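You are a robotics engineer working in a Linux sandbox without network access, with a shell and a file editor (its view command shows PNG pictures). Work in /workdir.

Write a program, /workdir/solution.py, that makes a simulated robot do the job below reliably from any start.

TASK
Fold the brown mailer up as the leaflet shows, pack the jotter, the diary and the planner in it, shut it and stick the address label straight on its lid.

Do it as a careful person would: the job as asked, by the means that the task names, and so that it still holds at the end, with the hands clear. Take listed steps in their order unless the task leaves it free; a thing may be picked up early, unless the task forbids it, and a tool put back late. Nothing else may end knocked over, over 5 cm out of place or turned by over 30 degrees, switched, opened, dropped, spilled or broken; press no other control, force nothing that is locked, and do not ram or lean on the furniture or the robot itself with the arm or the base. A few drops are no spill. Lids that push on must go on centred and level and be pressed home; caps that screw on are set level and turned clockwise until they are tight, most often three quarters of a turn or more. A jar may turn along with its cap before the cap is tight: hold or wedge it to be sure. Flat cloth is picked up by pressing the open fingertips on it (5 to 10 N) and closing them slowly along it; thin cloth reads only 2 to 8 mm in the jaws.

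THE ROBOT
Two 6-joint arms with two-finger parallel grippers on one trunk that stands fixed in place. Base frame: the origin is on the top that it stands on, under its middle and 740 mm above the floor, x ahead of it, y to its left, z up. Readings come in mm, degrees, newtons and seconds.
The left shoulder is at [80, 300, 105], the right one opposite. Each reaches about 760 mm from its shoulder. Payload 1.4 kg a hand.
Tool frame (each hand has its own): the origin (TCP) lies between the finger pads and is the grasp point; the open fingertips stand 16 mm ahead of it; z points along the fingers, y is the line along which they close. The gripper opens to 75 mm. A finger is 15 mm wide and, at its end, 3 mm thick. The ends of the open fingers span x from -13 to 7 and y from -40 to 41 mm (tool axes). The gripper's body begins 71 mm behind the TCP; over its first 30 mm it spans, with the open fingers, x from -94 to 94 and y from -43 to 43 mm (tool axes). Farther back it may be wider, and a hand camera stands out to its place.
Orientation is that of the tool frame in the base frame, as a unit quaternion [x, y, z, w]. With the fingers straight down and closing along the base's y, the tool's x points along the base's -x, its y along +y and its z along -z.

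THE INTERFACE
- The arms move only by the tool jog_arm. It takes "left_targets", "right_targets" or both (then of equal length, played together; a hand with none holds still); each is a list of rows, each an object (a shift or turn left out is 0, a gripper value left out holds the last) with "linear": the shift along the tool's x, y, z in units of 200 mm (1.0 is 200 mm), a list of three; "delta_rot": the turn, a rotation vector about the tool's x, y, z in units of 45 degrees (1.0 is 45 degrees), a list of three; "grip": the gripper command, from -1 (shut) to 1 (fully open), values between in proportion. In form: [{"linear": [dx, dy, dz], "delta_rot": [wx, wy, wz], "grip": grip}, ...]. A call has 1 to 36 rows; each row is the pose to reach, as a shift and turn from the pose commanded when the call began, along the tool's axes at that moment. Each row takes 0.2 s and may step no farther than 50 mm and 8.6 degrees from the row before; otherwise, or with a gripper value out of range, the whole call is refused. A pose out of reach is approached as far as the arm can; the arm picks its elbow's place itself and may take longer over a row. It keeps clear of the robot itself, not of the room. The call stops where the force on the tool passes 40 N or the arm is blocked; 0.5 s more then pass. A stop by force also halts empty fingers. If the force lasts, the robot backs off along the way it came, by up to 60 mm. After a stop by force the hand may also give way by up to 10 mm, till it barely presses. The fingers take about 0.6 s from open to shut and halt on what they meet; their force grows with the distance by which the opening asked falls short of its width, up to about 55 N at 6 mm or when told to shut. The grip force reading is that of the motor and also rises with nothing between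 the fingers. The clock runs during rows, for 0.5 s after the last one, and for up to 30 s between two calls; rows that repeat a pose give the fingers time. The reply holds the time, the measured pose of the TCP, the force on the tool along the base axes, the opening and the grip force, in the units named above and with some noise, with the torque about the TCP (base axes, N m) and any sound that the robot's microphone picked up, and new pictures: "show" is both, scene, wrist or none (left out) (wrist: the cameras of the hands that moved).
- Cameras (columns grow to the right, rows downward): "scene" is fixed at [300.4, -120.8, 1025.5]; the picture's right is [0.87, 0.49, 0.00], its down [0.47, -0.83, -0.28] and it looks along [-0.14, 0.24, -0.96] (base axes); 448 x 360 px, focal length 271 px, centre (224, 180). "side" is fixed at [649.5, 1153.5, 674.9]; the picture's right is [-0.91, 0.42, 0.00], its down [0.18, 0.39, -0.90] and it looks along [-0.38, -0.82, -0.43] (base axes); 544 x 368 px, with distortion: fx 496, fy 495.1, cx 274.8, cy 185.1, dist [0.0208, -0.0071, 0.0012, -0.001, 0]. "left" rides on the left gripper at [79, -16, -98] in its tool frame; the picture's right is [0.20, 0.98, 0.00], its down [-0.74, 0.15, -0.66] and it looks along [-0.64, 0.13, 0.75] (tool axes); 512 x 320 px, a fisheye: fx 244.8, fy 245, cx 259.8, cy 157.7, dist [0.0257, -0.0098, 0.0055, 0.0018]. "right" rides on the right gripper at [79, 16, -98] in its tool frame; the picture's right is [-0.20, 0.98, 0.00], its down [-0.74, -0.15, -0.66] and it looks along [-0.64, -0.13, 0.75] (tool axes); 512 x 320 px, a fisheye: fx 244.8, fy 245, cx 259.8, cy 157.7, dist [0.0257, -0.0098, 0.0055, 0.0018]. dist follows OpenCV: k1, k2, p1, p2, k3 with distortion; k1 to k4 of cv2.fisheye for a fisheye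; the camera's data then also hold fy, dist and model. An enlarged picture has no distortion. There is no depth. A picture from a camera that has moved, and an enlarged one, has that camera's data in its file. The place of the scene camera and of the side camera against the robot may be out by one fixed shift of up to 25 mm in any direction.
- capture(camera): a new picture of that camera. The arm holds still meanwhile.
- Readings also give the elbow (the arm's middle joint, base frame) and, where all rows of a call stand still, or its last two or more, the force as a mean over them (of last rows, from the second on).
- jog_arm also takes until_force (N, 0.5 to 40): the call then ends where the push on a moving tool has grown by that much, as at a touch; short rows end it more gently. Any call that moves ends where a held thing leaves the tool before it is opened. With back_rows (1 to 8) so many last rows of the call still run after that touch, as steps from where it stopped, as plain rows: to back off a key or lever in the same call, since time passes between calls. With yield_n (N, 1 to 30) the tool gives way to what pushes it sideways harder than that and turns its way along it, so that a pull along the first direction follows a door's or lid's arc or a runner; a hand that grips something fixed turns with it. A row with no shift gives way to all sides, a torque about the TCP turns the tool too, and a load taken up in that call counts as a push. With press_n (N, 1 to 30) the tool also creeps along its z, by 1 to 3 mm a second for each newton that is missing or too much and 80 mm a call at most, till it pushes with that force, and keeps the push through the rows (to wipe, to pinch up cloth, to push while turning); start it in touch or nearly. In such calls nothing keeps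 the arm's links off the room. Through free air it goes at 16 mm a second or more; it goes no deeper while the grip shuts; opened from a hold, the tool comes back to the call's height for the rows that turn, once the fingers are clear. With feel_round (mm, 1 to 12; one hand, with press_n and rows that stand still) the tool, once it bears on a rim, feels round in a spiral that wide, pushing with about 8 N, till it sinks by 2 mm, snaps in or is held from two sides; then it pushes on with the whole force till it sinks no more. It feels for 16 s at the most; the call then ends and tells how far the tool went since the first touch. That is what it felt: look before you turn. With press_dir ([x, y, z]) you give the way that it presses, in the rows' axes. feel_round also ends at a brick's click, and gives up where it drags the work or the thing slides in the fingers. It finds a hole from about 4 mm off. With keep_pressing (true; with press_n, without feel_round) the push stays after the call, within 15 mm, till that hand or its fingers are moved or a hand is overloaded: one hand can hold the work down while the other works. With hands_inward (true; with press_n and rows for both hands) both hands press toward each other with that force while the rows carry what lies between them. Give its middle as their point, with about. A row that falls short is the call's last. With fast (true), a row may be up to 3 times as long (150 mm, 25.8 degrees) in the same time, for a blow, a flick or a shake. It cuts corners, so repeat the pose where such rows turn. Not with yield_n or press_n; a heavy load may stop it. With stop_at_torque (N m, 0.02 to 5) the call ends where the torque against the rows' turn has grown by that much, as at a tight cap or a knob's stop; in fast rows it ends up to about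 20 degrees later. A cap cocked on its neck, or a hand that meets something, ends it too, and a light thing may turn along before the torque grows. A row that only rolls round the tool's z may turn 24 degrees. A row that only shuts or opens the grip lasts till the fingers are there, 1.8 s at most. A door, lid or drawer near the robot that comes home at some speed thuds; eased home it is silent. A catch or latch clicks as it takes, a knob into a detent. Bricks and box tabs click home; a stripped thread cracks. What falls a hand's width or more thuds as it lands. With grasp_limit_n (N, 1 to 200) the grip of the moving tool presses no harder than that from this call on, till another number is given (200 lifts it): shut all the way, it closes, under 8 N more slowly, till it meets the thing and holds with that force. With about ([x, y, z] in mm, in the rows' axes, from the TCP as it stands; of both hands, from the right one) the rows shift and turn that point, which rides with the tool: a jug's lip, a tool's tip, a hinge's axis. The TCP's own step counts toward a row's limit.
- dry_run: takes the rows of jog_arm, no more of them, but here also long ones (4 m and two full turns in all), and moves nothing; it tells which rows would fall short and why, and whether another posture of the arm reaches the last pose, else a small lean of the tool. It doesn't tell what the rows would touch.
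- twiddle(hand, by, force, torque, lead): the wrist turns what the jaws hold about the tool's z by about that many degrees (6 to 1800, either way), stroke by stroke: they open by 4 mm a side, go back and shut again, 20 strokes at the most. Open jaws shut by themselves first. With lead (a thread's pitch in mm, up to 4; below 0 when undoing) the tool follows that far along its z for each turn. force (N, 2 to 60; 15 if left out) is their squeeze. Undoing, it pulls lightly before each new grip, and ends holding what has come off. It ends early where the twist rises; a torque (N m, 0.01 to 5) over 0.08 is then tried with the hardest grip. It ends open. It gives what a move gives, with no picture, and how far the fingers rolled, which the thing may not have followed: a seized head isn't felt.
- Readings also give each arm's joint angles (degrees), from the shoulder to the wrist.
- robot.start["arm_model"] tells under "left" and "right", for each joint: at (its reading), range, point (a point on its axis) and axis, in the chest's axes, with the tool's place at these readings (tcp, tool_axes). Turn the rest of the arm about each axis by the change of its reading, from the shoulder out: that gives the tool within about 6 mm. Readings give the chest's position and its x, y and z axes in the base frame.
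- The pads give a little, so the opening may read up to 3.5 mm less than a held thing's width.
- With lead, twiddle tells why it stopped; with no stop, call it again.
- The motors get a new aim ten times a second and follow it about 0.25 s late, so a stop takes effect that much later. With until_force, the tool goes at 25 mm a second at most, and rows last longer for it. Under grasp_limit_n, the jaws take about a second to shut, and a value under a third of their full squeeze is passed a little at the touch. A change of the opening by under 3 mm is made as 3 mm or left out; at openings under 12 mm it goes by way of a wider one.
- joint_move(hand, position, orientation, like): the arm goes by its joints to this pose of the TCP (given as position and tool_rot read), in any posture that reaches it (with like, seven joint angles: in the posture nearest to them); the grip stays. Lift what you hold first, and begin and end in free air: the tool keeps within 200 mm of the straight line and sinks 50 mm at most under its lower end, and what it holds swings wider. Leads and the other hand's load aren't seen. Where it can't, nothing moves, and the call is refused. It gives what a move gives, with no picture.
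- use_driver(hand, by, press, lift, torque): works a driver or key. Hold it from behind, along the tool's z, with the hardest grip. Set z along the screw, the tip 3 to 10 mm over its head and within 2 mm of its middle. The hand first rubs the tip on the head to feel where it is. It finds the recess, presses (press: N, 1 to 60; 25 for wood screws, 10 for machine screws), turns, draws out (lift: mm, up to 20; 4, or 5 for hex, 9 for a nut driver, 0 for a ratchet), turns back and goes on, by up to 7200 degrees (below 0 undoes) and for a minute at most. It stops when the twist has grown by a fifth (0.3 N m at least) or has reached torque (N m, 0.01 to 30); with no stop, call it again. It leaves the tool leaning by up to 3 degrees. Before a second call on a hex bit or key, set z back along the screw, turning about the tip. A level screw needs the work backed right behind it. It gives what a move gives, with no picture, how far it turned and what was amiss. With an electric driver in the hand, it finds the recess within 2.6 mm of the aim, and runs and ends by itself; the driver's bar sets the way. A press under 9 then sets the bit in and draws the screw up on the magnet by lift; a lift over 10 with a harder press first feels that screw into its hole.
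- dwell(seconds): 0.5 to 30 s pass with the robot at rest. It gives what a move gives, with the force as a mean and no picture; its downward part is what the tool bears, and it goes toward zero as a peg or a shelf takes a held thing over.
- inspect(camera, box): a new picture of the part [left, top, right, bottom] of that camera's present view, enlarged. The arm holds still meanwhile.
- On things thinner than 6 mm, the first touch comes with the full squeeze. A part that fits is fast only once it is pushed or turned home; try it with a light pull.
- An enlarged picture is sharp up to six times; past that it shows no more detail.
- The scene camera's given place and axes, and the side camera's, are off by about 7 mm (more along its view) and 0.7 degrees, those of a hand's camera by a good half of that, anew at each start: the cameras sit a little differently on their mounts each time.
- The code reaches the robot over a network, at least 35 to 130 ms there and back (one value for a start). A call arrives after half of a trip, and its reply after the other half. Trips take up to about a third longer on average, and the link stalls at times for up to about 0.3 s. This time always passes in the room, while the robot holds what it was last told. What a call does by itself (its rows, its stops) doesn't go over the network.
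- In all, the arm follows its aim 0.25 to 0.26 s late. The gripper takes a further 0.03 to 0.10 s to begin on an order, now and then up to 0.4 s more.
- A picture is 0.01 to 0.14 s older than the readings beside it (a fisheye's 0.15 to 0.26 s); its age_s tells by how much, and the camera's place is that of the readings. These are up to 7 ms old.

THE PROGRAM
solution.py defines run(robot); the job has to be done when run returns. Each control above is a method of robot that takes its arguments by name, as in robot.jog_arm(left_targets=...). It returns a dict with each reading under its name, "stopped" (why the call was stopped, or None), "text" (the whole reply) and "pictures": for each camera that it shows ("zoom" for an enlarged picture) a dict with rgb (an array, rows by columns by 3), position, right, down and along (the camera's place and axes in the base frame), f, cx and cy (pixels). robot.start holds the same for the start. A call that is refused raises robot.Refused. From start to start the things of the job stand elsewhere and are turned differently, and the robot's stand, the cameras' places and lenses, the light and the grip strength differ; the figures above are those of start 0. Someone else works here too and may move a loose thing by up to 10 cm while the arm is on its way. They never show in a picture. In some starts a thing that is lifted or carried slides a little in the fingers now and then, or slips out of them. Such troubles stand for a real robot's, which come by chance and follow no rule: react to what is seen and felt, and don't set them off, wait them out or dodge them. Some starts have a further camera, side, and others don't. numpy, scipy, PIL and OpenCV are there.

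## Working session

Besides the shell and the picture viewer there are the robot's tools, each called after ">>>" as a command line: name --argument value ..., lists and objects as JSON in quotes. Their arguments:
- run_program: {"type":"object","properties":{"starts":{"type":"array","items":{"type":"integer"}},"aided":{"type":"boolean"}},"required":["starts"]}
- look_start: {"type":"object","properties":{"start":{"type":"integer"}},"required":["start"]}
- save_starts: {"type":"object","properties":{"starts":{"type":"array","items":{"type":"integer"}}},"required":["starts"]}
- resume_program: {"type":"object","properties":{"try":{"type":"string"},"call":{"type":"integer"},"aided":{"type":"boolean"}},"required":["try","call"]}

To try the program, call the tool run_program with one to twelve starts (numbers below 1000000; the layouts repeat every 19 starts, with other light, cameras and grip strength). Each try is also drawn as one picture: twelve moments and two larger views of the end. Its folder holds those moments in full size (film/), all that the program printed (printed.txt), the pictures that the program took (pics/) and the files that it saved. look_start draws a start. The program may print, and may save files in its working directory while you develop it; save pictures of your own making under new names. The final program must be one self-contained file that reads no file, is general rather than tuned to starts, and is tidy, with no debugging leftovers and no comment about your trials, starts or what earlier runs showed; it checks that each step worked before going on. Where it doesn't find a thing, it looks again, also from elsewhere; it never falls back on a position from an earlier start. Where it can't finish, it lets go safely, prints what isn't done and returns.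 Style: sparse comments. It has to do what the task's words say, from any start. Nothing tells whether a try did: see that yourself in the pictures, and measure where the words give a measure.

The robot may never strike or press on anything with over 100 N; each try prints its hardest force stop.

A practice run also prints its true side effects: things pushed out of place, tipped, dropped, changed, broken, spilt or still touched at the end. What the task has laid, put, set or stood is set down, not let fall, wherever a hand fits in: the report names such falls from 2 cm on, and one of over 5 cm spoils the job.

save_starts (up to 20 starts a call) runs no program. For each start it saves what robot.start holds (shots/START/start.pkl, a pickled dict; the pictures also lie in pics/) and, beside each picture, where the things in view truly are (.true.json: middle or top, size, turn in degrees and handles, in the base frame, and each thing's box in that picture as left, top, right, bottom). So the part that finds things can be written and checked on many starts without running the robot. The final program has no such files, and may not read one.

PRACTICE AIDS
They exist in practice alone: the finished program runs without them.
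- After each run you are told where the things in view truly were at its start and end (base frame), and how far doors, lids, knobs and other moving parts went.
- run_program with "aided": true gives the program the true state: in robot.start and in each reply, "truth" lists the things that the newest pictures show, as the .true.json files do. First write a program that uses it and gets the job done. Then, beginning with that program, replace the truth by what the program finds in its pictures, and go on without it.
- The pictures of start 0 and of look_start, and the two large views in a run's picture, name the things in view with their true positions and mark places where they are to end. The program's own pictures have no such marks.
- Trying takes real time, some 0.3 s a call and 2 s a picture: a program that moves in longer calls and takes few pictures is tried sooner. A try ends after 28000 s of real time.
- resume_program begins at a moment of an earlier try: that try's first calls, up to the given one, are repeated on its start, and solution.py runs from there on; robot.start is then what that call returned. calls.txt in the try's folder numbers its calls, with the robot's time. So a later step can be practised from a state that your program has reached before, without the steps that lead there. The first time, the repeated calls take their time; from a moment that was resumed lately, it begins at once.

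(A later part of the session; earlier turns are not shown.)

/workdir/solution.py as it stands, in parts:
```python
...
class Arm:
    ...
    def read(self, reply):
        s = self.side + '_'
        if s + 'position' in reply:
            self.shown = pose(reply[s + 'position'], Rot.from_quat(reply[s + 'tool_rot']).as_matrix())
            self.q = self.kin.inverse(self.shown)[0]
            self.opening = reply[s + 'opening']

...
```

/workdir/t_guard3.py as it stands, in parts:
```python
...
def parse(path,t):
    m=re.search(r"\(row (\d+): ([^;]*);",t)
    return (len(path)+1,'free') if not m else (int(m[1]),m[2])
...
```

```bash
cd /workdir && sed -n '/^def run/,$p' src/dev2.py; sed -n '/def call/,/def note/p' src/dev2.py | head -40; grep -n "^\[25[0-9]\]\|^\[26[0-4]\]" runs/100_start195/log.txt | cut -c1-120
```

```text
def run(robot):
    rec = Recorder(robot)
    saved, job = {}, None
    if RESUME:
        rec.start = pickle.loads(base64.b64decode(FIRST))
        for p in rec.start['pictures'].values():
            p['rgb'] = cv2.imdecode(p['rgb'], 1)
    try:
        job = DevJob(rec)
        if RESUME:
            job.restore(base64.b64decode(RESUME))
        for i, (step, *args) in enumerate(sum(job.plan().values(), [])):
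            if i < BEGIN:
                continue
            saved[i] = (rec.n + OFFSET, job.state())
            if i >= END:
                break
            job.stage = step.__name__ + str([a for a in args if not isinstance(a, Arm)] or '')
            rec.say('#### stage', i, job.stage, time.strftime('%H:%M:%S'))
            job.attempt(step, *args)
        else:
            saved[i + 1] = (rec.n + OFFSET, job.state())
    except Exception:
        rec.say('#', traceback.format_exc()[-500:], time.strftime('%H:%M:%S'))
        print('EXC')
        for arm in job.arms[::-1]:
            job.free(arm)
    finally:
        first = {k: v for k, v in rec.start.items() if k != 'truth'}
        first['pictures'] = {c: {**p, 'rgb': cv2.imencode('.jpg', np.asarray(p['rgb']))[1]} for c, p in first['pictures'].items()}
        pickle.dump((saved, first, job.shots if job else []), open('ck.pkl', 'wb'))
        rec.close()
    def call(self, name, **kw):
        r = super().call(name, **kw)
        if r.get('truth'):
            self.truth = r['truth']
        if name in ('jog_arm', 'joint_move'):
            extra = {k[:20]: str(v)[:90] for k, v in r.items() if not k.startswith(('left_', 'right_', 'stops so', 'stopped in', 'chest', 'text', 'truth', 'pictures', 'clock', 'left joints', 'right joints')) and v}
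            for h in self.arms:
                if h.side + '_targets' in kw or kw.get('hand') == h.side:
                    self.say('!' if extra else h.side[0], r['clock'], np.round(h.T[:3, 3]).astype(int), 'e', np.round(h.T[:3, 3] - h.goal[:3, 3]).astype(int), round(gap(h.T, h.goal)[1]), 'F', np.round(r.get(h.side + '_contact_force', (0, 0, 0))).astype(int), 'o', h.opening, extra or '')
        return r

    def thing(self, name):
        return next((t for t in getattr(self, 'truth', ()) if t['name'] == name), None)

    def survey(self):
        super().survey()
        t = self.thing('brown mailer')
        if t:
            self.gauge = self.M @ inv(flat_pose(*t['centre'][:2], t['yaw'] - 90))
        self.note('gauge', where(self.gauge))

    def book_error(self, name, T):
        t = self.thing(name)
        return t and T is not None and where(inv(self.gauge @ flat_pose(*t['centre'][:2], t['yaw'])) @ T)

    def label_error(self):
        t = self.thing('address label')
        return t and where(inv(self.gauge @ flat_pose(*t['centre'][:2], t['yaw'] - 90, 75)) @ self.label)

    def look(self, *free, **kw):
        before = self.M, dict(self.folds)
        super().look(*free, **kw)
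        if not hasattr(self, 'truth') or not self.thing('brown mailer'):
            return self.note('look', self.robot.n + OFFSET + 1, 'is', where(self.M), misfit(self.view, self.M, self.folds) * 100)
        M, folds, names = true_state(self.truth, inv(self.gauge) @ self.M, self.folds)
        M, view = self.gauge @ M, self.view
        off = {k: self.folds.get(k, 0) - folds[k] for k in names if k in self.creases and 'ear' not in k and abs(self.folds.get(k, 0) - folds[k]) > 4}
        self.note('look', self.robot.n + OFFSET + 1, 'was', where(before[0]), 'is', where(M), brief(folds, names), f'| m{misfit(self.view, self.M, self.folds) * 100:.0f} err', where(inv(M) @ self.M), brief(off))
        self.shots.append(dict(n=self.robot.n + OFFSET + 1, stage=self.stage, T=view.T, clear=np.packbits(view.clear > .5), grey=self.eyes.grey['scene'], before=before, M=M, folds=dict(folds), names=names, free=free, tilted=kw.get('tilted'), got=(self.M, dict(self.folds))))

62:[250] l 664.9 [357, 184, 46] e [-1, 0, 2] 0 F [2, 1, 3] o 2.0 
63:[251] # B regripped bw=84.3 l=-8.3
64:[252] # look 253 was (265,152,0) -34 t0,0 is (265,152,0) -34 t-0,-0 f=90 fe+=-11 fe-=90 b=84 l=-8 be+=-12 | m9 err (-
65:[253] r 666.8 [500, -268, 189] e [0, 2, -1] 0 F [0, 0, 0] o 50.7 
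66:[254] r 675.5 [189, 10, 73] e [1, -2, 1] 0 F [-1, 0, 2] o 50.7 
67:[255] r 678.3 [222, 62, 68] e [-2, -4, -4] 1 F [-2, -3, -1] o 50.7 
68:[256] ! 684.7 [221, 68, 41] e [-1, 1, 3] 1 F [1, 0, 0] o 9.2 {'stopped': 'stopped in row 25 (right hand): the held th
69:[257] r 685.7 [221, 68, 41] e [-1, 1, 3] 1 F [1, 2, 1] o 8.2 
70:[258] r 687.3 [221, 67, 41] e [-1, 1, 3] 1 F [1, 0, 0] o 8.8 
71:[259] r 690.0 [221, 68, 24] e [-1, 1, 5] 0 F [-1, -3, 10] o 9.2 
72:[260] r 691.0 [223, 70, 21] e [1, 3, 2] 1 F [0, 0, 3] o 20.1 
73:[261] r 692.5 [222, 67, 37] e [0, 0, -1] 0 F [2, 3, 0] o 9.5 
74:[262] r 693.6 [221, 67, 36] e [-1, 0, -1] 0 F [2, 3, -1] o 8.2 
75:[263] r 695.0 [222, 66, 37] e [0, -1, -1] 1 F [0, -2, 0] o 8.8 
76:[264] r 697.7 [222, 68, 28] e [0, 1, 9] 1 F [0, -1, 16] o 8.8 
```

```bash
cd /workdir && cmp solution.py final_104.py; python3 -m pyflakes solution.py 2>&1 | head; grep -n "#" solution.py | cut -c1-190; grep -n "open(\|pickle\|truth\|note(\|print(" solution.py | cut -c1-160; head -30 solution.py | cut -c1-170; tail -22 solution.py; awk '{ if (length($0)>150) n++ } END {print n, "lines over 150"}' solution.py
```

```text
python3.13: No module named pyflakes
356:        self.tint[burnt, 0] = np.maximum(self.tint[burnt, 0], 1.3 * np.abs(self.tint[burnt, 1]))  # red beyond the camera's range
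614:    if name == 'diary':  # its orange is stronger than the card's, by how much depends on the light; in glare it is redder
617:    else:  # glare fades a cover almost to white
713:        hand[..., -1, 3] += 11  # the robot keeps its camera farther from the upper arm
821:                self.travel(G)  # too near the robot itself to open here
1256:            if T is None:  # the hand's camera may be dazzled: a place where the book has been found again counts
1681:        hold = hold @ pose((max(0, -12 - lie[:3, 3] @ hold[:3, 0]), 0, 0))  # the fingers' broad side keeps off the wall
2037:        print('The mailer is folded, packed, shut and labelled.')
2039:        print(f'Stopped: {trouble}. Not done: {", ".join(todo)}.')
import math
import re
from contextlib import suppress
from itertools import product
import numpy as np
import cv2
from scipy.spatial.transform import Rotation as Rot

EX, EY, EZ = np.eye(3)
DOWN = np.diag([-1.0, 1.0, -1.0])
JOINTS = [0, 1, 3, 4, 5, 6]


def vec(*a):
    return np.array(a, float)


def unit(v):
    v = np.asarray(v, float)
    return v / np.linalg.norm(v)


def rot(axis, deg):
    x, y, z = axis
    c, s = math.cos(math.radians(deg)), math.sin(math.radians(deg))
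    k = 1 - c
    return np.array([[c + x * x * k, x * y * k - z * s, x * z * k + y * s],
                     [x * y * k + z * s, c + y * y * k, y * z * k - x * s],
                     [x * z * k - y * s, y * z * k + x * s, c + z * z * k]])

            'making room for the blank': [(self.survey,), (self.clear_table,)],
            'raising the front and back walls': [(self.raise_front,), (self.set_front,), (self.raise_back,)],
            'folding the side walls': side(-1) + side(1),
            'packing the books': [(self.set_for_packing,)] + [(self.pack, name, layer) for layer, name in enumerate(COVERS)],
            'shutting the lid': [(self.fold_tuck,), (self.fold_wing, 1), (self.fold_wing, -1), (self.set_for_closing,), (self.shut,)],
            'sticking the label on': [(self.turn_box,), (self.fetch_label,), (self.lay_label,), (self.press_label,), (self.check_label,)],
        }


def run(robot):
    job = Job(robot)
    todo = job.plan()
    try:
        for part, steps in list(todo.items()):
            for step in steps:
                job.attempt(*step)
            del todo[part]
        print('The mailer is folded, packed, shut and labelled.')
    except Exception as trouble:
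        print(f'Stopped: {trouble}. Not done: {", ".join(todo)}.')
        job.free(job.right)
        job.free(job.left)
1 lines over 150
```

```bash
cd /workdir && python3 - <<'EOF'
import ast,re
src=open('solution.py').read(); t=ast.parse(src)
names=[n.name for n in ast.walk(t) if isinstance(n,(ast.FunctionDef,ast.ClassDef))]
names+=[x.id for n in t.body if isinstance(n,ast.Assign) for tg in n.targets for x in ast.walk(tg) if isinstance(x,ast.Name)]
names+=[a.asname or a.name for n in t.body if isinstance(n,(ast.Import,ast.ImportFrom)) for a in n.names]
print('unused:',[n for n in set(names) if len(re.findall(r'\b'+re.escape(n)+r'\b',src))<2])
for f in ast.walk(t):
    if isinstance(f,ast.FunctionDef):
        st={x.id for x in ast.walk(f) if isinstance(x,ast.Name) and isinstance(x.ctx,ast.Store)}|{a.arg for a in f.args.args}
        ld={x.id for x in ast.walk(f) if isinstance(x,ast.Name) and isinstance(x.ctx,ast.Load)}
        u=st-ld-{'_','self'}
        if u: print(f.name,u)
EOF
sed -n '/def turn_box/,/def attempt/p' solution.py
```

```text
unused: []
    def turn_box(self):
        """Pushes the shut box round to where the left hand can lay the label on it."""
        self.find_label()
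        arm, az = self.left, self.label_grasp()[0]

        def turned(a):
            return level(self.M) @ hinge(vec(0, -113 * np.sign(a), 0), EZ, a)

        def worth(a):
            q, margin = arm.solve(laying(turned(a) @ LABEL_PLACE, az))
            return min(2 * margin.min(), arm.clearance(q, self.solids(True, False), 12).min() + 10, 20) - abs(a) / 5

        for _ in range(5):
            self.look()
            turn = max(range(-60, 61, 3), key=worth)
            if worth(0) > worth(turn) - 4:
                return
            places = [level(self.M) @ flat_pose(16, 0, 0)] + [turned(a) for a in np.linspace(0, turn + 3 * np.sign(turn), 8)]
            ways = [[T @ tip_at((64, np.sign(turn) * 80, 45), toward(180, 12, roll)) for T in places] for roll in (90, 135, 180, -135, -90)]
            path = max(ways, key=lambda way: self.room(arm, way + [shift(way[-1], (0, 0, 45))], 0))
            arm.travel(arm.eased(shift(path[0], (0, 0, 45))), 0)
            arm.line(*path, step=8, hold=2)
            self.M = places[-1]
            away = shift(path[-1], 14 * self.M[:3, 0])
            arm.line(away, arm.eased(shift(away, (0, 0, 50))))

    def pinch_label(self):
        arm, sure = self.left, False
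        for _ in range(4):
            was, (self.pinch, dip, width) = self.label, self.label_grasp()
            G = was @ label_pinch(self.pinch, dip)
            arm.travel(shift(G, (0, 0, 70)), width)
            T = spot_label(self.eyes.hand(arm), was, 30, 12, [FEEDER], 0.4)
            if sure or T is not None and gap(was, T)[0] < 21:
                arm.travel(pinching(G)[0])
                arm.line(*pinching(G)[1:], step=8)
                arm.settle()
                arm.grip(0)
                arm.line(shift(G, (0, 0, 20)), step=3)
                return arm.line(shift(G, 20 * was[:3, 0] + (0, 0, 70)), step=5)
            self.find_label()
            sure = gap(was, self.label)[0] < 6
        raise Trouble('the label is not to be found under the hand')

    def held_label(self):
        """Where the label lies against its proper place in the left hand, or None if it is not seen there."""
        near = self.left.T @ inv(label_pinch(self.pinch, 0))
        T = spot_label(self.eyes.scene([near[:3, 3]], 90), near, 14, 12, [], 0.3)
        if T is not None:
            return inv(near) @ T if np.any(gap(near, T) > vec(9, 3.5)) else np.eye(4)

    def fetch_label(self):
        """Brings the label over the lid."""
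        arm = self.left
        for _ in range(3):
            if self.pinch is None:
                self.pinch_label()
            self.look()
            self.approach(arm, lambda: level(self.M) @ LABEL_PLACE @ label_pinch(self.pinch, 28, 45), None)
            arm.settle()
            self.slid = self.held_label()
            if self.slid is not None:
                return
            self.find_label()
            self.pinch = None
        raise Trouble('the label does not come off its feeder')

    def dab(self, arm, P, **how):
        arm.line(arm.goal, shift(P, (0, 0, 7)), shift(P, (0, 0, 1)), step=8)
        arm.follow([arm.goal] * 6, press_n=5, **how)
        arm.told = arm.shown

    def lay_label(self):
        """The right fingertips hold the label down while the left finger slides out from under it."""
        arm, other, L = self.left, self.right, level(self.M) @ LABEL_PLACE
        if self.pinch is None:
            return
        above, G, clear = laying(L @ inv(self.slid), self.pinch)
        arm.line(above)
        arm.settle()
        arm.line(G, step=4)
        ways = [tip_at(apply(L, (-12, 12, 0)), toward(a, lean, roll)) for a in range(60, 151, 15) for lean in (15, 30) for roll in (0, 45)]
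        P = max(ways, key=lambda P: self.room(other, [P, P @ pose((0, 0, -35))], 0))
        other.travel(P @ pose((0, 0, -40)), 0)
        self.dab(other, P, keep_pressing=True)
        self.pinch = None
        with suppress(Trouble):
            arm.line(shift(G, (0, 0, 3)), width=12, hold=3)
            arm.line(clear, step=3)
        with suppress(Trouble):
            arm.line(shift(arm.goal, (0, 0, 40)))
        other.line(shift(P, (0, 0, 30)))
        self.rest(other)
        self.rest(arm)

    def press_label(self):
        self.look()
        L = level(self.M) @ LABEL_PLACE
        places = [apply(L, (x, y * (-1) ** i, 0)) for i, x in enumerate(np.linspace(-34, 34, 5)) for y in (24, 8, -8, -24)]
        ways = [(arm, [tip_at(p, toward(az, lean)) for p in places]) for lean in (0, 15, 30) for arm in self.arms for az in range(-90, 91, 30)]
        arm, spots = max(ways, key=lambda way: min(self.room(way[0], way[1] + [shift(P, (0, 0, 35)) for P in way[1]], 0, False), 12))
        arm.travel(shift(spots[0], (0, 0, 35)), 0)
        for P in spots:
            self.dab(arm, P)
            arm.goal = shift(P, (0, 0, 7))
        arm.line(shift(arm.goal, (0, 0, 35)))

    def check_label(self):
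        for arm in self.arms:
            self.rest(arm)
        self.look()
        L = level(self.M) @ LABEL_PLACE
        T = spot_label(self.view, L, 40, 30, [], 0.25)
        if T is None or np.any(gap(L, T) > vec(25, 8)):
            raise Trouble('the label does not lie straight on the lid')

    def free(self, arm):
        arm.bears, arm.load = False, arm.load[:0]
        with suppress(Trouble):
            arm.grip(min(75, arm.opening + 20))
            arm.withdraw(40)
        with suppress(Trouble):
            self.rest(arm)

    def attempt(self, step, *args):
```

>>> run_program --starts '[217,218,219,220,221,222,223,224,225,226,227,228]'

```text
start 217: the program ran to its end; ended at 1634 s after 569 calls; force stops 1, the hardest at 40 N; side effects: none; picture: runs/105_start217/film.png
truly, at the start (base frame, mm): brown mailer middle [193.0, 184.0, 2.0], turned 98.0 degrees; jotter middle [260.0, -97.0, 8.0], turned 101.0 degrees; brown mailer inside top [189.0, 184.0, 3.0], turned 98.0 degrees; diary middle [144.0, -147.0, 8.0], turned 116.0 degrees; planner middle [15.0, -160.0, 8.0], turned 57.0 degrees; address label middle [156.0, 511.0, 75.0], turned 91.0 degrees; brown mailer right front ear middle [265.0, 317.0, 2.0], turned to -0.0 degrees (shut 90.0, open 0.0); brown mailer front wall middle [283.0, 197.0, 2.0], turned to 0.0 degrees (shut 90.0, open 0.0); spare roller middle [208.0, -300.0, 17.0], turned 90.0 degrees; brown mailer right outer wall middle [175.0, 314.0, 2.0], turned to -0.0 degrees (shut 90.0, open 0.0); brown mailer right wall top middle [170.0, 350.0, 2.0], turned to 0.0 degrees (shut 90.0, open 0.0); brown mailer left front ear middle [299.0, 77.0, 2.0], turned to -0.0 degrees (shut 90.0, open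 0.0); brown mailer right inner wall middle [165.0, 385.0, 2.0], turned to 0.0 degrees (shut 90.0, open 0.0); nylon spacer middle [148.0, -450.0, 122.0], turned 90.0 degrees; rubber roller middle [148.0, -450.0, 145.0], turned 90.0 degrees; worn roller middle [148.0, -450.0, 99.0], turned 90.0 degrees
truly, at the end (base frame, mm): brown mailer middle [243.0, 98.0, 2.0], turned 152.0 degrees; jotter middle [239.0, 101.0, 11.0], turned 68.0 degrees; brown mailer inside top [241.0, 94.0, 3.0], turned 152.0 degrees; diary middle [246.0, 97.0, 26.0], turned -117.0 degrees; planner middle [246.0, 98.0, 42.0], turned -118.0 degrees; address label middle [243.0, 97.0, 66.0], turned -31.0 degrees; spare roller middle [208.0, -300.0, 17.0], turned 90.0 degrees; brown mailer left back ear middle [311.0, 24.0, 32.0], turned to 89.5 degrees (shut 90.0, open 0.0); brown mailer left wall top middle [326.0, 52.0, 67.0], turned to 82.2 degrees (shut 90.0, open 0.0); spindle nut middle [148.0, -450.0, 191.0], turned 90.0 degrees; bronze bush middle [148.0, -450.0, 178.0], turned 90.0 degrees; steel collar middle [148.0, -450.0, 167.0], turned 90.0 degrees; rubber roller middle [148.0, -450.0, 145.0], turned 90.0 degrees; label feeder middle [114.0, 511.0, 38.0], turned 91.0 degrees; nylon spacer middle [148.0, -450.0, 122.0], turned 90.0 degrees; brown mailer left outer wall middle [329.0, 51.0, 34.0], turned to 89.6 degrees (shut 90.0, open 0.0)
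truly, parts that move: brown mailer right front ear turns from 90 (shut) to 0 (open) degrees: -0 at the start, -35.5 to 164.7 on the way, 89.5 at the end; brown mailer front wall turns from 90 (shut) to 0 (open) degrees: 0 at the start, 0 to 150.1 on the way, 89.3 at the end; brown mailer right outer wall turns from 90 (shut) to 0 (open) degrees: -0 at the start, -0 to 90.6 on the way, 89.6 at the end; brown mailer right wall top turns from 90 (shut) to 0 (open) degrees: 0 at the start, 0 to 81 on the way, 81 at the end; brown mailer left front ear turns from 90 (shut) to 0 (open) degrees: -0 at the start, -35.5 to 163.5 on the way, 89.5 at the end; brown mailer right inner wall turns from 90 (shut) to 0 (open) degrees: 0 at the start, 0 to 106.7 on the way, 98.3 at the end; brown mailer left outer wall turns from 90 (shut) to 0 (open) degrees: -0 at the start, -0 to 90.8 on the way, 89.6 at the end; brown mailer left wall top turns from 90 (shut) to 0 (open) degrees: 0 at the start, -0.1 to 82.4 on the way, 82.2 at the end
The mailer is folded, packed, shut and labelled.

start 218: the program ran to its end; ended at 1552 s after 546 calls; force stops 0; side effects: none; picture: runs/105_start218/film.png
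truly, at the start (base frame, mm): brown mailer middle [257.0, 202.0, 2.0], turned 94.0 degrees; jotter middle [284.0, -107.0, 8.0], turned 90.0 degrees; brown mailer inside top [253.0, 202.0, 3.0], turned 94.0 degrees; diary middle [173.0, -138.0, 8.0], turned 80.0 degrees; planner middle [7.0, -160.0, 8.0], turned 92.0 degrees; address label middle [253.0, 509.0, 75.0], turned 85.0 degrees; brown mailer right front ear middle [338.0, 330.0, 2.0], turned to -0.0 degrees (shut 90.0, open 0.0); brown mailer front wall middle [348.0, 209.0, 2.0], turned to -0.0 degrees (shut 90.0, open 0.0); brown mailer right outer wall middle [247.0, 333.0, 2.0], turned to -0.0 degrees (shut 90.0, open 0.0); brown mailer right wall top middle [244.0, 369.0, 2.0], turned to 0.0 degrees (shut 90.0, open 0.0); spare roller middle [208.0, -300.0, 17.0], turned 90.0 degrees; brown mailer right inner wall middle [241.0, 404.0, 2.0], turned to 0.0 degrees (shut 90.0, open 0.0); brown mailer left front ear middle [357.0, 89.0, 2.0], turned to -0.0 degrees (shut 90.0, open 0.0); brown mailer right back ear middle [158.0, 316.0, 2.0], turned to 0.0 degrees (shut 90.0, open 0.0); brown mailer back wall middle [166.0, 195.0, 2.0], turned to -0.0 degrees (shut 90.0, open 0.0); brown mailer left outer wall middle [267.0, 72.0, 2.0], turned to -0.0 degrees (shut 90.0, open 0.0)
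truly, at the end (base frame, mm): brown mailer middle [237.0, 100.0, 2.0], turned 149.0 degrees; jotter middle [235.0, 102.0, 11.0], turned 69.0 degrees; brown mailer inside top [235.0, 97.0, 3.0], turned 149.0 degrees; diary middle [240.0, 105.0, 26.0], turned -120.0 degrees; planner middle [239.0, 106.0, 42.0], turned 61.0 degrees; address label middle [235.0, 102.0, 66.0], turned -31.0 degrees; label feeder middle [210.0, 513.0, 38.0], turned 85.0 degrees; spare roller middle [208.0, -300.0, 17.0], turned 90.0 degrees; spindle nut middle [148.0, -450.0, 191.0], turned 90.0 degrees; brown mailer left back ear middle [302.0, 24.0, 32.0], turned to 89.5 degrees (shut 90.0, open 0.0); rubber roller middle [148.0, -450.0, 145.0], turned 90.0 degrees; brown mailer left wall top middle [318.0, 52.0, 67.0], turned to 81.1 degrees (shut 90.0, open 0.0); worn roller middle [148.0, -450.0, 99.0], turned 90.0 degrees; brown mailer left outer wall middle [321.0, 50.0, 34.0], turned to 89.6 degrees (shut 90.0, open 0.0); brown mailer left inner wall middle [315.0, 54.0, 36.0], turned to 98.2 degrees (shut 90.0, open 0.0); rubber roller middle [148.0, -450.0, 53.0], turned 90.0 degrees
truly, parts that move: brown mailer right front ear turns from 90 (shut) to 0 (open) degrees: -0 at the start, -27.8 to 159.5 on the way, 89.5 at the end; brown mailer front wall turns from 90 (shut) to 0 (open) degrees: -0 at the start, -0 to 148.3 on the way, 89.3 at the end; brown mailer right outer wall turns from 90 (shut) to 0 (open) degrees: -0 at the start, -0.1 to 90.5 on the way, 89.6 at the end; brown mailer right wall top turns from 90 (shut) to 0 (open) degrees: 0 at the start, -0.1 to 81.2 on the way, 81.2 at the end; brown mailer right inner wall turns from 90 (shut) to 0 (open) degrees: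 0 at the start, 0 to 111.1 on the way, 98.1 at the end; brown mailer left front ear turns from 90 (shut) to 0 (open) degrees: -0 at the start, -27.8 to 165.5 on the way, 89.5 at the end; brown mailer right back ear turns from 90 (shut) to 0 (open) degrees: 0 at the start, -14 to 158.1 on the way, 89.5 at the end; brown mailer back wall turns from 90 (shut) to 0 (open) degrees: -0 at the start, -0.9 to 148.3 on the way, 91.1 at the end
The mailer is folded, packed, shut and labelled.

start 219: the program ran to its end; ended at 1453 s after 517 calls; force stops 0; side effects: none; picture: runs/105_start219/film.png
truly, at the start (base frame, mm): brown mailer middle [219.0, 213.0, 2.0], turned 93.0 degrees; jotter middle [268.0, -135.0, 8.0], turned 68.0 degrees; brown mailer inside top [215.0, 213.0, 3.0], turned 93.0 degrees; diary middle [149.0, -94.0, 8.0], turned 77.0 degrees; planner middle [39.0, -91.0, 8.0], turned 91.0 degrees; address label middle [281.0, 514.0, 75.0], turned 90.0 degrees; brown mailer right front ear middle [302.0, 339.0, 2.0], turned to -0.0 degrees (shut 90.0, open 0.0); brown mailer front wall middle [310.0, 218.0, 2.0], turned to 0.0 degrees (shut 90.0, open 0.0); spare roller middle [208.0, -300.0, 17.0], turned 90.0 degrees; brown mailer right outer wall middle [211.0, 344.0, 2.0], turned to -0.0 degrees (shut 90.0, open 0.0); brown mailer right wall top middle [209.0, 380.0, 2.0], turned to 0.0 degrees (shut 90.0, open 0.0); brown mailer left front ear middle [316.0, 97.0, 2.0], turned to -0.0 degrees (shut 90.0, open 0.0); brown mailer right inner wall middle [207.0, 415.0, 2.0], turned to 0.0 degrees (shut 90.0, open 0.0); label feeder middle [238.0, 514.0, 38.0], turned 90.0 degrees; nylon spacer middle [148.0, -450.0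, 122.0], turned 90.0 degrees; rubber roller middle [148.0, -450.0, 145.0], turned 90.0 degrees
truly, at the end (base frame, mm): brown mailer middle [236.0, 100.0, 2.0], turned 150.0 degrees; jotter middle [240.0, 101.0, 11.0], turned -118.0 degrees; brown mailer inside top [234.0, 97.0, 3.0], turned 150.0 degrees; diary middle [237.0, 102.0, 26.0], turned 59.0 degrees; planner middle [239.0, 100.0, 42.0], turned 60.0 degrees; address label middle [237.0, 102.0, 66.0], turned -30.0 degrees; label feeder middle [238.0, 514.0, 38.0], turned 90.0 degrees; spare roller middle [208.0, -300.0, 17.0], turned 90.0 degrees; brown mailer left back ear middle [302.0, 25.0, 32.0], turned to 89.5 degrees (shut 90.0, open 0.0); brown mailer left wall top middle [318.0, 52.0, 67.0], turned to 85.3 degrees (shut 90.0, open 0.0); spindle nut middle [148.0, -450.0, 191.0], turned 90.0 degrees; bronze bush middle [148.0, -450.0, 178.0], turned 90.0 degrees; steel collar middle [148.0, -450.0, 167.0], turned 90.0 degrees; rubber roller middle [148.0, -450.0, 145.0], turned 90.0 degrees; nylon spacer middle [148.0, -450.0, 122.0], turned 90.0 degrees; brown mailer left outer wall middle [321.0, 51.0, 34.0], turned to 89.6 degrees (shut 90.0, open 0.0)
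truly, parts that move: brown mailer right front ear turns from 90 (shut) to 0 (open) degrees: -0 at the start, -28.7 to 163.6 on the way, 89.5 at the end; brown mailer front wall turns from 90 (shut) to 0 (open) degrees: 0 at the start, 0 to 148.6 on the way, 89.3 at the end; brown mailer right outer wall turns from 90 (shut) to 0 (open) degrees: -0 at the start, -0 to 90.6 on the way, 89.6 at the end; brown mailer right wall top turns from 90 (shut) to 0 (open) degrees: 0 at the start, -0.1 to 84.2 on the way, 83.9 at the end; brown mailer left front ear turns from 90 (shut) to 0 (open) degrees: -0 at the start, -28.7 to 161.9 on the way, 89.5 at the end; brown mailer right inner wall turns from 90 (shut) to 0 (open) degrees: 0 at the start, 0 to 110.4 on the way, 95.5 at the end; brown mailer left outer wall turns from 90 (shut) to 0 (open) degrees: -0 at the start, -1.1 to 90.9 on the way, 89.6 at the end; brown mailer left wall top turns from 90 (shut) to 0 (open) degrees: 0 at the start, -0.1 to 87.1 on the way, 85.3 at the end
The mailer is folded, packed, shut and labelled.

start 220: the program ran to its end; ended at 1396 s after 511 calls; force stops 0; side effects: none; picture: runs/105_start220/film.png
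truly, at the start (base frame, mm): brown mailer middle [262.0, 120.0, 2.0], turned 89.0 degrees; jotter middle [304.0, -189.0, 8.0], turned 109.0 degrees; brown mailer inside top [258.0, 120.0, 3.0], turned 89.0 degrees; diary middle [186.0, -187.0, 8.0], turned 75.0 degrees; planner middle [99.0, -70.0, 8.0], turned 92.0 degrees; address label middle [305.0, 462.0, 75.0], turned 79.0 degrees; brown mailer right front ear middle [354.0, 240.0, 2.0], turned to -0.0 degrees (shut 90.0, open 0.0); brown mailer right wall top middle [265.0, 287.0, 2.0], turned to 0.0 degrees (shut 90.0, open 0.0); brown mailer right inner wall middle [266.0, 322.0, 2.0], turned to 0.0 degrees (shut 90.0, open 0.0); brown mailer right outer wall middle [264.0, 251.0, 2.0], turned to -0.0 degrees (shut 90.0, open 0.0); spare roller middle [258.0, -350.0, 17.0], turned 90.0 degrees; brown mailer front wall middle [353.0, 118.0, 2.0], turned to 0.0 degrees (shut 90.0, open 0.0); label feeder middle [263.0, 470.0, 38.0], turned 79.0 degrees; brown mailer right back ear middle [174.0, 243.0, 2.0], turned to 0.0 degrees (shut 90.0, open 0.0); rubber roller middle [198.0, -500.0, 145.0], turned 90.0 degrees; worn roller middle [198.0, -500.0, 99.0], turned 90.0 degrees
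truly, at the end (base frame, mm): brown mailer middle [248.0, 105.0, 2.0], turned 146.0 degrees; jotter middle [257.0, 105.0, 11.0], turned 60.0 degrees; brown mailer inside top [246.0, 101.0, 3.0], turned 146.0 degrees; diary middle [255.0, 109.0, 26.0], turned -123.0 degrees; planner middle [249.0, 109.0, 42.0], turned 57.0 degrees; address label middle [251.0, 107.0, 66.0], turned -34.0 degrees; label feeder middle [263.0, 470.0, 38.0], turned 79.0 degrees; spare roller middle [258.0, -350.0, 17.0], turned 90.0 degrees; spindle nut middle [198.0, -500.0, 191.0], turned 90.0 degrees; steel collar middle [198.0, -500.0, 167.0], turned 90.0 degrees; brown mailer left wall top middle [327.0, 51.0, 67.0], turned to 83.1 degrees (shut 90.0, open 0.0); brown mailer left back ear middle [308.0, 25.0, 32.0], turned to 89.5 degrees (shut 90.0, open 0.0); rubber roller middle [198.0, -500.0, 145.0], turned 90.0 degrees; brown mailer left outer wall middle [329.0, 49.0, 34.0], turned to 89.6 degrees (shut 90.0, open 0.0); worn roller middle [198.0, -500.0, 99.0], turned 90.0 degrees; brown mailer left inner wall middle [323.0, 53.0, 35.0], turned to 96.2 degrees (shut 90.0, open 0.0)
truly, parts that move: brown mailer right front ear turns from 90 (shut) to 0 (open) degrees: -0 at the start, -33.7 to 163.9 on the way, 89.5 at the end; brown mailer right wall top turns from 90 (shut) to 0 (open) degrees: 0 at the start, 0 to 84.9 on the way, 84.6 at the end; brown mailer right inner wall turns from 90 (shut) to 0 (open) degrees: 0 at the start, 0 to 110.3 on the way, 94.8 at the end; brown mailer right outer wall turns from 90 (shut) to 0 (open) degrees: -0 at the start, -0 to 90.6 on the way, 89.6 at the end; brown mailer front wall turns from 90 (shut) to 0 (open) degrees: 0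 at the start, 0 to 149.7 on the way, 89.3 at the end; brown mailer right back ear turns from 90 (shut) to 0 (open) degrees: 0 at the start, -14.2 to 165 on the way, 89.5 at the end; brown mailer left inner wall turns from 90 (shut) to 0 (open) degrees: 0 at the start, 0 to 99.8 on the way, 96.2 at the end; brown mailer left wall top turns from 90 (shut) to 0 (open) degrees: 0 at the start, 0 to 83.3 on the way, 83.1 at the end
The mailer is folded, packed, shut and labelled.

start 221: the program ran to its end; ended at 1406 s after 514 calls; force stops 0; side effects: none; picture: runs/105_start221/film.png
truly, at the start (base frame, mm): brown mailer middle [265.0, 202.0, 2.0], turned 98.0 degrees; jotter middle [298.0, -125.0, 8.0], turned 80.0 degrees; brown mailer inside top [261.0, 202.0, 3.0], turned 98.0 degrees; diary middle [114.0, -23.0, 8.0], turned 87.0 degrees; planner middle [146.0, -182.0, 8.0], turned 92.0 degrees; address label middle [141.0, 469.0, 75.0], turned 60.0 degrees; brown mailer right front ear middle [337.0, 335.0, 2.0], turned to -0.0 degrees (shut 90.0, open 0.0); brown mailer front wall middle [355.0, 215.0, 2.0], turned to 0.0 degrees (shut 90.0, open 0.0); spare roller middle [258.0, -300.0, 17.0], turned 90.0 degrees; brown mailer right outer wall middle [246.0, 332.0, 2.0], turned to -0.0 degrees (shut 90.0, open 0.0); brown mailer right wall top middle [241.0, 368.0, 2.0], turned to 0.0 degrees (shut 90.0, open 0.0); brown mailer right inner wall middle [236.0, 402.0, 2.0], turned to 0.0 degrees (shut 90.0, open 0.0); brown mailer left front ear middle [371.0, 95.0, 2.0], turned to -0.0 degrees (shut 90.0, open 0.0); rubber roller middle [198.0, -450.0, 145.0], turned 90.0 degrees; worn roller middle [198.0, -450.0, 99.0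], turned 90.0 degrees; steel collar middle [198.0, -450.0, 167.0], turned 90.0 degrees
truly, at the end (base frame, mm): brown mailer middle [232.0, 104.0, 2.0], turned 146.0 degrees; jotter middle [237.0, 107.0, 11.0], turned 60.0 degrees; brown mailer inside top [229.0, 101.0, 3.0], turned 146.0 degrees; diary middle [233.0, 112.0, 26.0], turned 58.0 degrees; planner middle [233.0, 108.0, 42.0], turned 56.0 degrees; address label middle [231.0, 102.0, 66.0], turned -36.0 degrees; spare roller middle [258.0, -300.0, 17.0], turned 90.0 degrees; spindle nut middle [198.0, -450.0, 191.0], turned 90.0 degrees; steel collar middle [198.0, -450.0, 167.0], turned 90.0 degrees; rubber roller middle [198.0, -450.0, 145.0], turned 90.0 degrees; worn roller middle [198.0, -450.0, 99.0], turned 90.0 degrees; rubber roller middle [198.0, -450.0, 53.0], turned 90.0 degrees; brown mailer left wall top middle [311.0, 52.0, 67.0], turned to 83.4 degrees (shut 90.0, open 0.0); brown mailer left back ear middle [293.0, 25.0, 32.0], turned to 89.5 degrees (shut 90.0, open 0.0); label feeder middle [104.0, 491.0, 38.0], turned 60.0 degrees; brown mailer left outer wall middle [314.0, 50.0, 34.0], turned to 89.6 degrees (shut 90.0, open 0.0)
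truly, parts that move: brown mailer right front ear turns from 90 (shut) to 0 (open) degrees: -0 at the start, -34 to 158.8 on the way, 89.6 at the end; brown mailer front wall turns from 90 (shut) to 0 (open) degrees: 0 at the start, 0 to 149.7 on the way, 89.3 at the end; brown mailer right outer wall turns from 90 (shut) to 0 (open) degrees: -0 at the start, -0 to 90.5 on the way, 89.6 at the end; brown mailer right wall top turns from 90 (shut) to 0 (open) degrees: 0 at the start, -0.1 to 81.8 on the way, 81.8 at the end; brown mailer right inner wall turns from 90 (shut) to 0 (open) degrees: 0 at the start, -0.1 to 109.6 on the way, 97.5 at the end; brown mailer left front ear turns from 90 (shut) to 0 (open) degrees: -0 at the start, -34 to 163.9 on the way, 89.5 at the end; brown mailer left inner wall turns from 90 (shut) to 0 (open) degrees: 0 at the start, 0 to 109.4 on the way, 95.9 at the end; brown mailer left outer wall turns from 90 (shut) to 0 (open) degrees: -0 at the start, -0.5 to 90.8 on the way, 89.6 at the end
The mailer is folded, packed, shut and labelled.

start 222: the program ran to its end; ended at 1362 s after 494 calls; force stops 0; side effects: none; picture: runs/105_start222/film.png
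truly, at the start (base frame, mm): brown mailer middle [225.0, 146.0, 2.0], turned 63.0 degrees; jotter middle [309.0, -163.0, 8.0], turned 114.0 degrees; brown mailer inside top [222.0, 148.0, 3.0], turned 63.0 degrees; diary middle [193.0, -162.0, 8.0], turned 112.0 degrees; planner middle [48.0, -132.0, 8.0], turned 107.0 degrees; address label middle [215.0, 479.0, 75.0], turned 105.0 degrees; brown mailer right inner wall middle [316.0, 327.0, 2.0], turned to 0.0 degrees (shut 90.0, open 0.0); brown mailer right front ear middle [360.0, 214.0, 2.0], turned to -0.0 degrees (shut 90.0, open 0.0); brown mailer right wall top middle [300.0, 295.0, 2.0], turned to 0.0 degrees (shut 90.0, open 0.0); brown mailer right outer wall middle [284.0, 263.0, 2.0], turned to -0.0 degrees (shut 90.0, open 0.0); spare roller middle [258.0, -350.0, 17.0], turned 90.0 degrees; brown mailer right back ear middle [199.0, 295.0, 2.0], turned to 0.0 degrees (shut 90.0, open 0.0); brown mailer front wall middle [307.0, 105.0, 2.0], turned to 0.0 degrees (shut 90.0, open 0.0); nylon spacer middle [198.0, -500.0, 122.0], turned 90.0 degrees; worn roller middle [198.0, -500.0, 99.0], turned 90.0 degrees; nylon spacer middle [198.0, -500.0, 76.0], turned 90.0 degrees
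truly, at the end (base frame, mm): brown mailer middle [233.0, 101.0, 2.0], turned 147.0 degrees; jotter middle [237.0, 103.0, 11.0], turned 61.0 degrees; brown mailer inside top [231.0, 98.0, 3.0], turned 147.0 degrees; diary middle [236.0, 105.0, 26.0], turned 58.0 degrees; planner middle [232.0, 105.0, 42.0], turned 57.0 degrees; address label middle [236.0, 103.0, 66.0], turned -32.0 degrees; spare roller middle [258.0, -350.0, 17.0], turned 90.0 degrees; label feeder middle [174.0, 469.0, 38.0], turned 105.0 degrees; spindle nut middle [198.0, -500.0, 191.0], turned 90.0 degrees; nylon spacer middle [198.0, -500.0, 122.0], turned 90.0 degrees; worn roller middle [198.0, -500.0, 99.0], turned 90.0 degrees; brown mailer left back ear middle [295.0, 22.0, 32.0], turned to 89.5 degrees (shut 90.0, open 0.0); brown mailer left wall top middle [313.0, 49.0, 67.0], turned to 81.0 degrees (shut 90.0, open 0.0); nylon spacer middle [198.0, -500.0, 76.0], turned 90.0 degrees; rubber roller middle [198.0, -500.0, 53.0], turned 90.0 degrees; brown mailer left outer wall middle [315.0, 47.0, 34.0], turned to 89.6 degrees (shut 90.0, open 0.0)
truly, parts that move: brown mailer right inner wall turns from 90 (shut) to 0 (open) degrees: 0 at the start, -0.1 to 112.7 on the way, 98.4 at the end; brown mailer right front ear turns from 90 (shut) to 0 (open) degrees: -0 at the start, -31.7 to 162 on the way, 89.5 at the end; brown mailer right wall top turns from 90 (shut) to 0 (open) degrees: 0 at the start, -0.1 to 81 on the way, 80.9 at the end; brown mailer right outer wall turns from 90 (shut) to 0 (open) degrees: -0 at the start, -0 to 90.6 on the way, 89.6 at the end; brown mailer right back ear turns from 90 (shut) to 0 (open) degrees: 0 at the start, -14.3 to 161.9 on the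 way, 89.5 at the end; brown mailer front wall turns from 90 (shut) to 0 (open) degrees: 0 at the start, 0 to 149.2 on the way, 89.4 at the end; brown mailer left front ear turns from 90 (shut) to 0 (open) degrees: -0 at the start, -31.7 to 163.7 on the way, 89.5 at the end; brown mailer left outer wall turns from 90 (shut) to 0 (open) degrees: -0 at the start, -0.4 to 90.8 on the way, 89.6 at the end
The mailer is folded, packed, shut and labelled.

start 223: the program ran to its end; ended at 1409 s after 508 calls; force stops 0; side effects: none; picture: runs/105_start223/film.png
truly, at the start (base frame, mm): brown mailer middle [283.0, 122.0, 2.0], turned 88.0 degrees; jotter middle [299.0, -169.0, 8.0], turned 81.0 degrees; brown mailer inside top [279.0, 122.0, 3.0], turned 88.0 degrees; diary middle [191.0, -157.0, 8.0], turned 87.0 degrees; planner middle [39.0, -104.0, 8.0], turned 64.0 degrees; address label middle [192.0, 459.0, 75.0], turned 118.0 degrees; brown mailer right front ear middle [378.0, 239.0, 2.0], turned to -0.0 degrees (shut 90.0, open 0.0); brown mailer right wall top middle [289.0, 288.0, 2.0], turned to 0.0 degrees (shut 90.0, open 0.0); brown mailer right inner wall middle [291.0, 324.0, 2.0], turned to 0.0 degrees (shut 90.0, open 0.0); brown mailer right outer wall middle [288.0, 252.0, 2.0], turned to -0.0 degrees (shut 90.0, open 0.0); spare roller middle [258.0, -350.0, 17.0], turned 90.0 degrees; brown mailer front wall middle [374.0, 118.0, 2.0], turned to 0.0 degrees (shut 90.0, open 0.0); brown mailer right back ear middle [197.0, 246.0, 2.0], turned to 0.0 degrees (shut 90.0, open 0.0); brown mailer left inner wall middle [274.0, -80.0, 2.0], turned to 0.0 degrees (shut 90.0, open 0.0); worn roller middle [198.0,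 -500.0, 99.0], turned 90.0 degrees; rubber roller middle [198.0, -500.0, 53.0], turned 90.0 degrees
truly, at the end (base frame, mm): brown mailer middle [225.0, 101.0, 2.0], turned 150.0 degrees; jotter middle [226.0, 106.0, 11.0], turned 60.0 degrees; brown mailer inside top [223.0, 98.0, 3.0], turned 150.0 degrees; diary middle [237.0, 100.0, 26.0], turned -120.0 degrees; planner middle [226.0, 103.0, 42.0], turned 60.0 degrees; address label middle [227.0, 102.0, 66.0], turned -32.0 degrees; spare roller middle [258.0, -350.0, 17.0], turned 90.0 degrees; label feeder middle [154.0, 439.0, 38.0], turned 118.0 degrees; worn roller middle [198.0, -500.0, 99.0], turned 90.0 degrees; brown mailer left back ear middle [291.0, 25.0, 32.0], turned to 89.5 degrees (shut 90.0, open 0.0); brown mailer left wall top middle [307.0, 53.0, 67.0], turned to 81.7 degrees (shut 90.0, open 0.0); rubber roller middle [198.0, -500.0, 53.0], turned 90.0 degrees; brown mailer left outer wall middle [310.0, 51.0, 34.0], turned to 89.6 degrees (shut 90.0, open 0.0); brown mailer left inner wall middle [304.0, 55.0, 36.0], turned to 97.6 degrees (shut 90.0, open 0.0); brown mailer left lid wing middle [295.0, 59.0, 41.0], turned to 103.0 degrees (shut 90.0, open 0.0); brown mailer left front ear middle [324.0, 82.0, 33.0], turned to 89.5 degrees (shut 90.0, open 0.0)
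truly, parts that move: brown mailer right front ear turns from 90 (shut) to 0 (open) degrees: -0 at the start, -32.2 to 163.9 on the way, 89.5 at the end; brown mailer right wall top turns from 90 (shut) to 0 (open) degrees: 0 at the start, 0 to 82.7 on the way, 82.7 at the end; brown mailer right inner wall turns from 90 (shut) to 0 (open) degrees: 0 at the start, 0 to 104.3 on the way, 96.6 at the end; brown mailer right outer wall turns from 90 (shut) to 0 (open) degrees: -0 at the start, -0 to 90.6 on the way, 89.6 at the end; brown mailer front wall turns from 90 (shut) to 0 (open) degrees: 0 at the start, 0 to 149.3 on the way, 89.3 at the end; brown mailer right back ear turns from 90 (shut) to 0 (open) degrees: 0 at the start, -13.5 to 165.7 on the way, 89.5 at the end; brown mailer left inner wall turns from 90 (shut) to 0 (open) degrees: 0 at the start, 0 to 112.3 on the way, 97.6 at the end; brown mailer left wall top turns from 90 (shut) to 0 (open) degrees: 0 at the start, 0 to 81.8 on the way, 81.7 at the end
The mailer is folded, packed, shut and labelled.

start 224: the program ran to its end; ended at 1470 s after 511 calls; force stops 0; side effects: none; picture: runs/105_start224/film.png
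truly, at the start (base frame, mm): brown mailer middle [234.0, 311.0, 2.0], turned 71.0 degrees; jotter middle [272.0, -33.0, 8.0], turned 70.0 degrees; brown mailer inside top [230.0, 312.0, 3.0], turned 71.0 degrees; diary middle [130.0, -33.0, 8.0], turned 72.0 degrees; planner middle [22.0, 116.0, 8.0], turned 82.0 degrees; address label middle [121.0, 635.0, 75.0], turned 101.0 degrees; brown mailer front wall middle [320.0, 282.0, 2.0], turned to 0.0 degrees (shut 90.0, open 0.0); brown mailer right front ear middle [358.0, 397.0, 2.0], turned to -0.0 degrees (shut 90.0, open 0.0); brown mailer left front ear middle [280.0, 167.0, 2.0], turned to -0.0 degrees (shut 90.0, open 0.0); brown mailer right outer wall middle [276.0, 435.0, 2.0], turned to -0.0 degrees (shut 90.0, open 0.0); brown mailer right wall top middle [287.0, 469.0, 2.0], turned to 0.0 degrees (shut 90.0, open 0.0); spare roller middle [208.0, -200.0, 17.0], turned 90.0 degrees; rubber roller middle [148.0, -350.0, 145.0], turned 90.0 degrees; worn roller middle [148.0, -350.0, 99.0], turned 90.0 degrees; brown mailer right inner wall middle [299.0, 502.0, 2.0], turned to 0.0 degrees (shut 90.0, open 0.0); steel collar middle [148.0, -350.0, 167.0], turned 90.0 degrees
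truly, at the end (base frame, mm): brown mailer middle [232.0, 107.0, 2.0], turned 147.0 degrees; jotter middle [232.0, 111.0, 11.0], turned 60.0 degrees; diary middle [235.0, 109.0, 26.0], turned 59.0 degrees; planner middle [232.0, 109.0, 42.0], turned 57.0 degrees; address label middle [230.0, 104.0, 66.0], turned -33.0 degrees; spare roller middle [208.0, -200.0, 17.0], turned 90.0 degrees; spindle nut middle [148.0, -350.0, 191.0], turned 90.0 degrees; bronze bush middle [148.0, -350.0, 178.0], turned 90.0 degrees; steel collar middle [148.0, -350.0, 167.0], turned 90.0 degrees; rubber roller middle [148.0, -350.0, 145.0], turned 90.0 degrees; worn roller middle [148.0, -350.0, 99.0], turned 90.0 degrees; brown mailer left back ear middle [294.0, 28.0, 32.0], turned to 89.5 degrees (shut 90.0, open 0.0); brown mailer left wall top middle [312.0, 55.0, 67.0], turned to 82.9 degrees (shut 90.0, open 0.0); brown mailer left outer wall middle [314.0, 53.0, 34.0], turned to 89.6 degrees (shut 90.0, open 0.0); brown mailer left inner wall middle [308.0, 57.0, 35.0], turned to 96.4 degrees (shut 90.0, open 0.0); brown mailer left lid wing middle [300.0, 62.0, 41.0], turned to 102.9 degrees (shut 90.0, open 0.0)
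truly, parts that move: brown mailer front wall turns from 90 (shut) to 0 (open) degrees: 0 at the start, 0 to 148.6 on the way, 89.3 at the end; brown mailer right front ear turns from 90 (shut) to 0 (open) degrees: -0 at the start, -28.7 to 160.1 on the way, 89.5 at the end; brown mailer left front ear turns from 90 (shut) to 0 (open) degrees: -0 at the start, -28.7 to 164.3 on the way, 89.5 at the end; brown mailer right outer wall turns from 90 (shut) to 0 (open) degrees: -0 at the start, -0 to 90.6 on the way, 89.6 at the end; brown mailer right wall top turns from 90 (shut) to 0 (open) degrees: 0 at the start, 0 to 85.7 on the way, 85.3 at the end; brown mailer right inner wall turns from 90 (shut) to 0 (open) degrees: 0 at the start, 0 to 104.9 on the way, 94 at the end; brown mailer left outer wall turns from 90 (shut) to 0 (open) degrees: -0 at the start, -0 to 90.7 on the way, 89.6 at the end; brown mailer left wall top turns from 90 (shut) to 0 (open) degrees: 0 at the start, -0.1 to 83.5 on the way, 82.9 at the end
The mailer is folded, packed, shut and labelled.

start 225: the program ran to its end; ended at 1436 s after 522 calls; force stops 0; side effects: none; picture: runs/105_start225/film.png
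truly, at the start (base frame, mm): brown mailer middle [215.0, 157.0, 2.0], turned 88.0 degrees; jotter middle [292.0, -185.0, 8.0], turned 91.0 degrees; brown mailer inside top [211.0, 157.0, 3.0], turned 88.0 degrees; diary middle [171.0, -195.0, 8.0], turned 84.0 degrees; planner middle [55.0, -119.0, 8.0], turned 73.0 degrees; address label middle [317.0, 451.0, 75.0], turned 78.0 degrees; brown mailer right front ear middle [310.0, 274.0, 2.0], turned to -0.0 degrees (shut 90.0, open 0.0); spare roller middle [258.0, -350.0, 17.0], turned 90.0 degrees; brown mailer front wall middle [306.0, 153.0, 2.0], turned to 0.0 degrees (shut 90.0, open 0.0); brown mailer right outer wall middle [220.0, 288.0, 2.0], turned to -0.0 degrees (shut 90.0, open 0.0); brown mailer right wall top middle [222.0, 324.0, 2.0], turned to 0.0 degrees (shut 90.0, open 0.0); brown mailer right inner wall middle [223.0, 359.0, 2.0], turned to 0.0 degrees (shut 90.0, open 0.0); label feeder middle [275.0, 459.0, 38.0], turned 78.0 degrees; nylon spacer middle [198.0, -500.0, 122.0], turned 90.0 degrees; rubber roller middle [198.0, -500.0, 145.0], turned 90.0 degrees; worn roller middle [198.0, -500.0, 99.0], turned 90.0 degrees
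truly, at the end (base frame, mm): brown mailer middle [238.0, 103.0, 2.0], turned 147.0 degrees; jotter middle [238.0, 104.0, 11.0], turned 66.0 degrees; brown mailer inside top [235.0, 100.0, 3.0], turned 147.0 degrees; diary middle [247.0, 102.0, 26.0], turned -122.0 degrees; planner middle [238.0, 105.0, 42.0], turned 57.0 degrees; address label middle [239.0, 106.0, 66.0], turned -31.0 degrees; label feeder middle [275.0, 459.0, 38.0], turned 78.0 degrees; spare roller middle [258.0, -350.0, 17.0], turned 90.0 degrees; bronze bush middle [198.0, -500.0, 178.0], turned 90.0 degrees; steel collar middle [198.0, -500.0, 167.0], turned 90.0 degrees; rubber roller middle [198.0, -500.0, 145.0], turned 90.0 degrees; nylon spacer middle [198.0, -500.0, 122.0], turned 90.0 degrees; worn roller middle [198.0, -500.0, 99.0], turned 90.0 degrees; brown mailer left back ear middle [300.0, 25.0, 32.0], turned to 89.5 degrees (shut 90.0, open 0.0); brown mailer left wall top middle [318.0, 51.0, 67.0], turned to 81.5 degrees (shut 90.0, open 0.0); nylon spacer middle [198.0, -500.0, 76.0], turned 90.0 degrees
truly, parts that move: brown mailer right front ear turns from 90 (shut) to 0 (open) degrees: -0 at the start, -32.5 to 168.3 on the way, 89.5 at the end; brown mailer front wall turns from 90 (shut) to 0 (open) degrees: 0 at the start, 0 to 149.4 on the way, 89.3 at the end; brown mailer right outer wall turns from 90 (shut) to 0 (open) degrees: -0 at the start, -0.1 to 90.6 on the way, 89.6 at the end; brown mailer right wall top turns from 90 (shut) to 0 (open) degrees: 0 at the start, 0 to 82.1 on the way, 82.1 at the end; brown mailer right inner wall turns from 90 (shut) to 0 (open) degrees: 0 at the start, 0 to 101.5 on the way, 97.2 at the end; brown mailer left inner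 wall turns from 90 (shut) to 0 (open) degrees: 0 at the start, 0 to 107.4 on the way, 97.8 at the end; brown mailer left front ear turns from 90 (shut) to 0 (open) degrees: -0 at the start, -32.5 to 163.3 on the way, 89.5 at the end; brown mailer left outer wall turns from 90 (shut) to 0 (open) degrees: -0 at the start, -0 to 90.7 on the way, 89.6 at the end
The mailer is folded, packed, shut and labelled.

start 226: the program ran to its end; ended at 1552 s after 546 calls; force stops 0; side effects: none; picture: runs/105_start226/film.png
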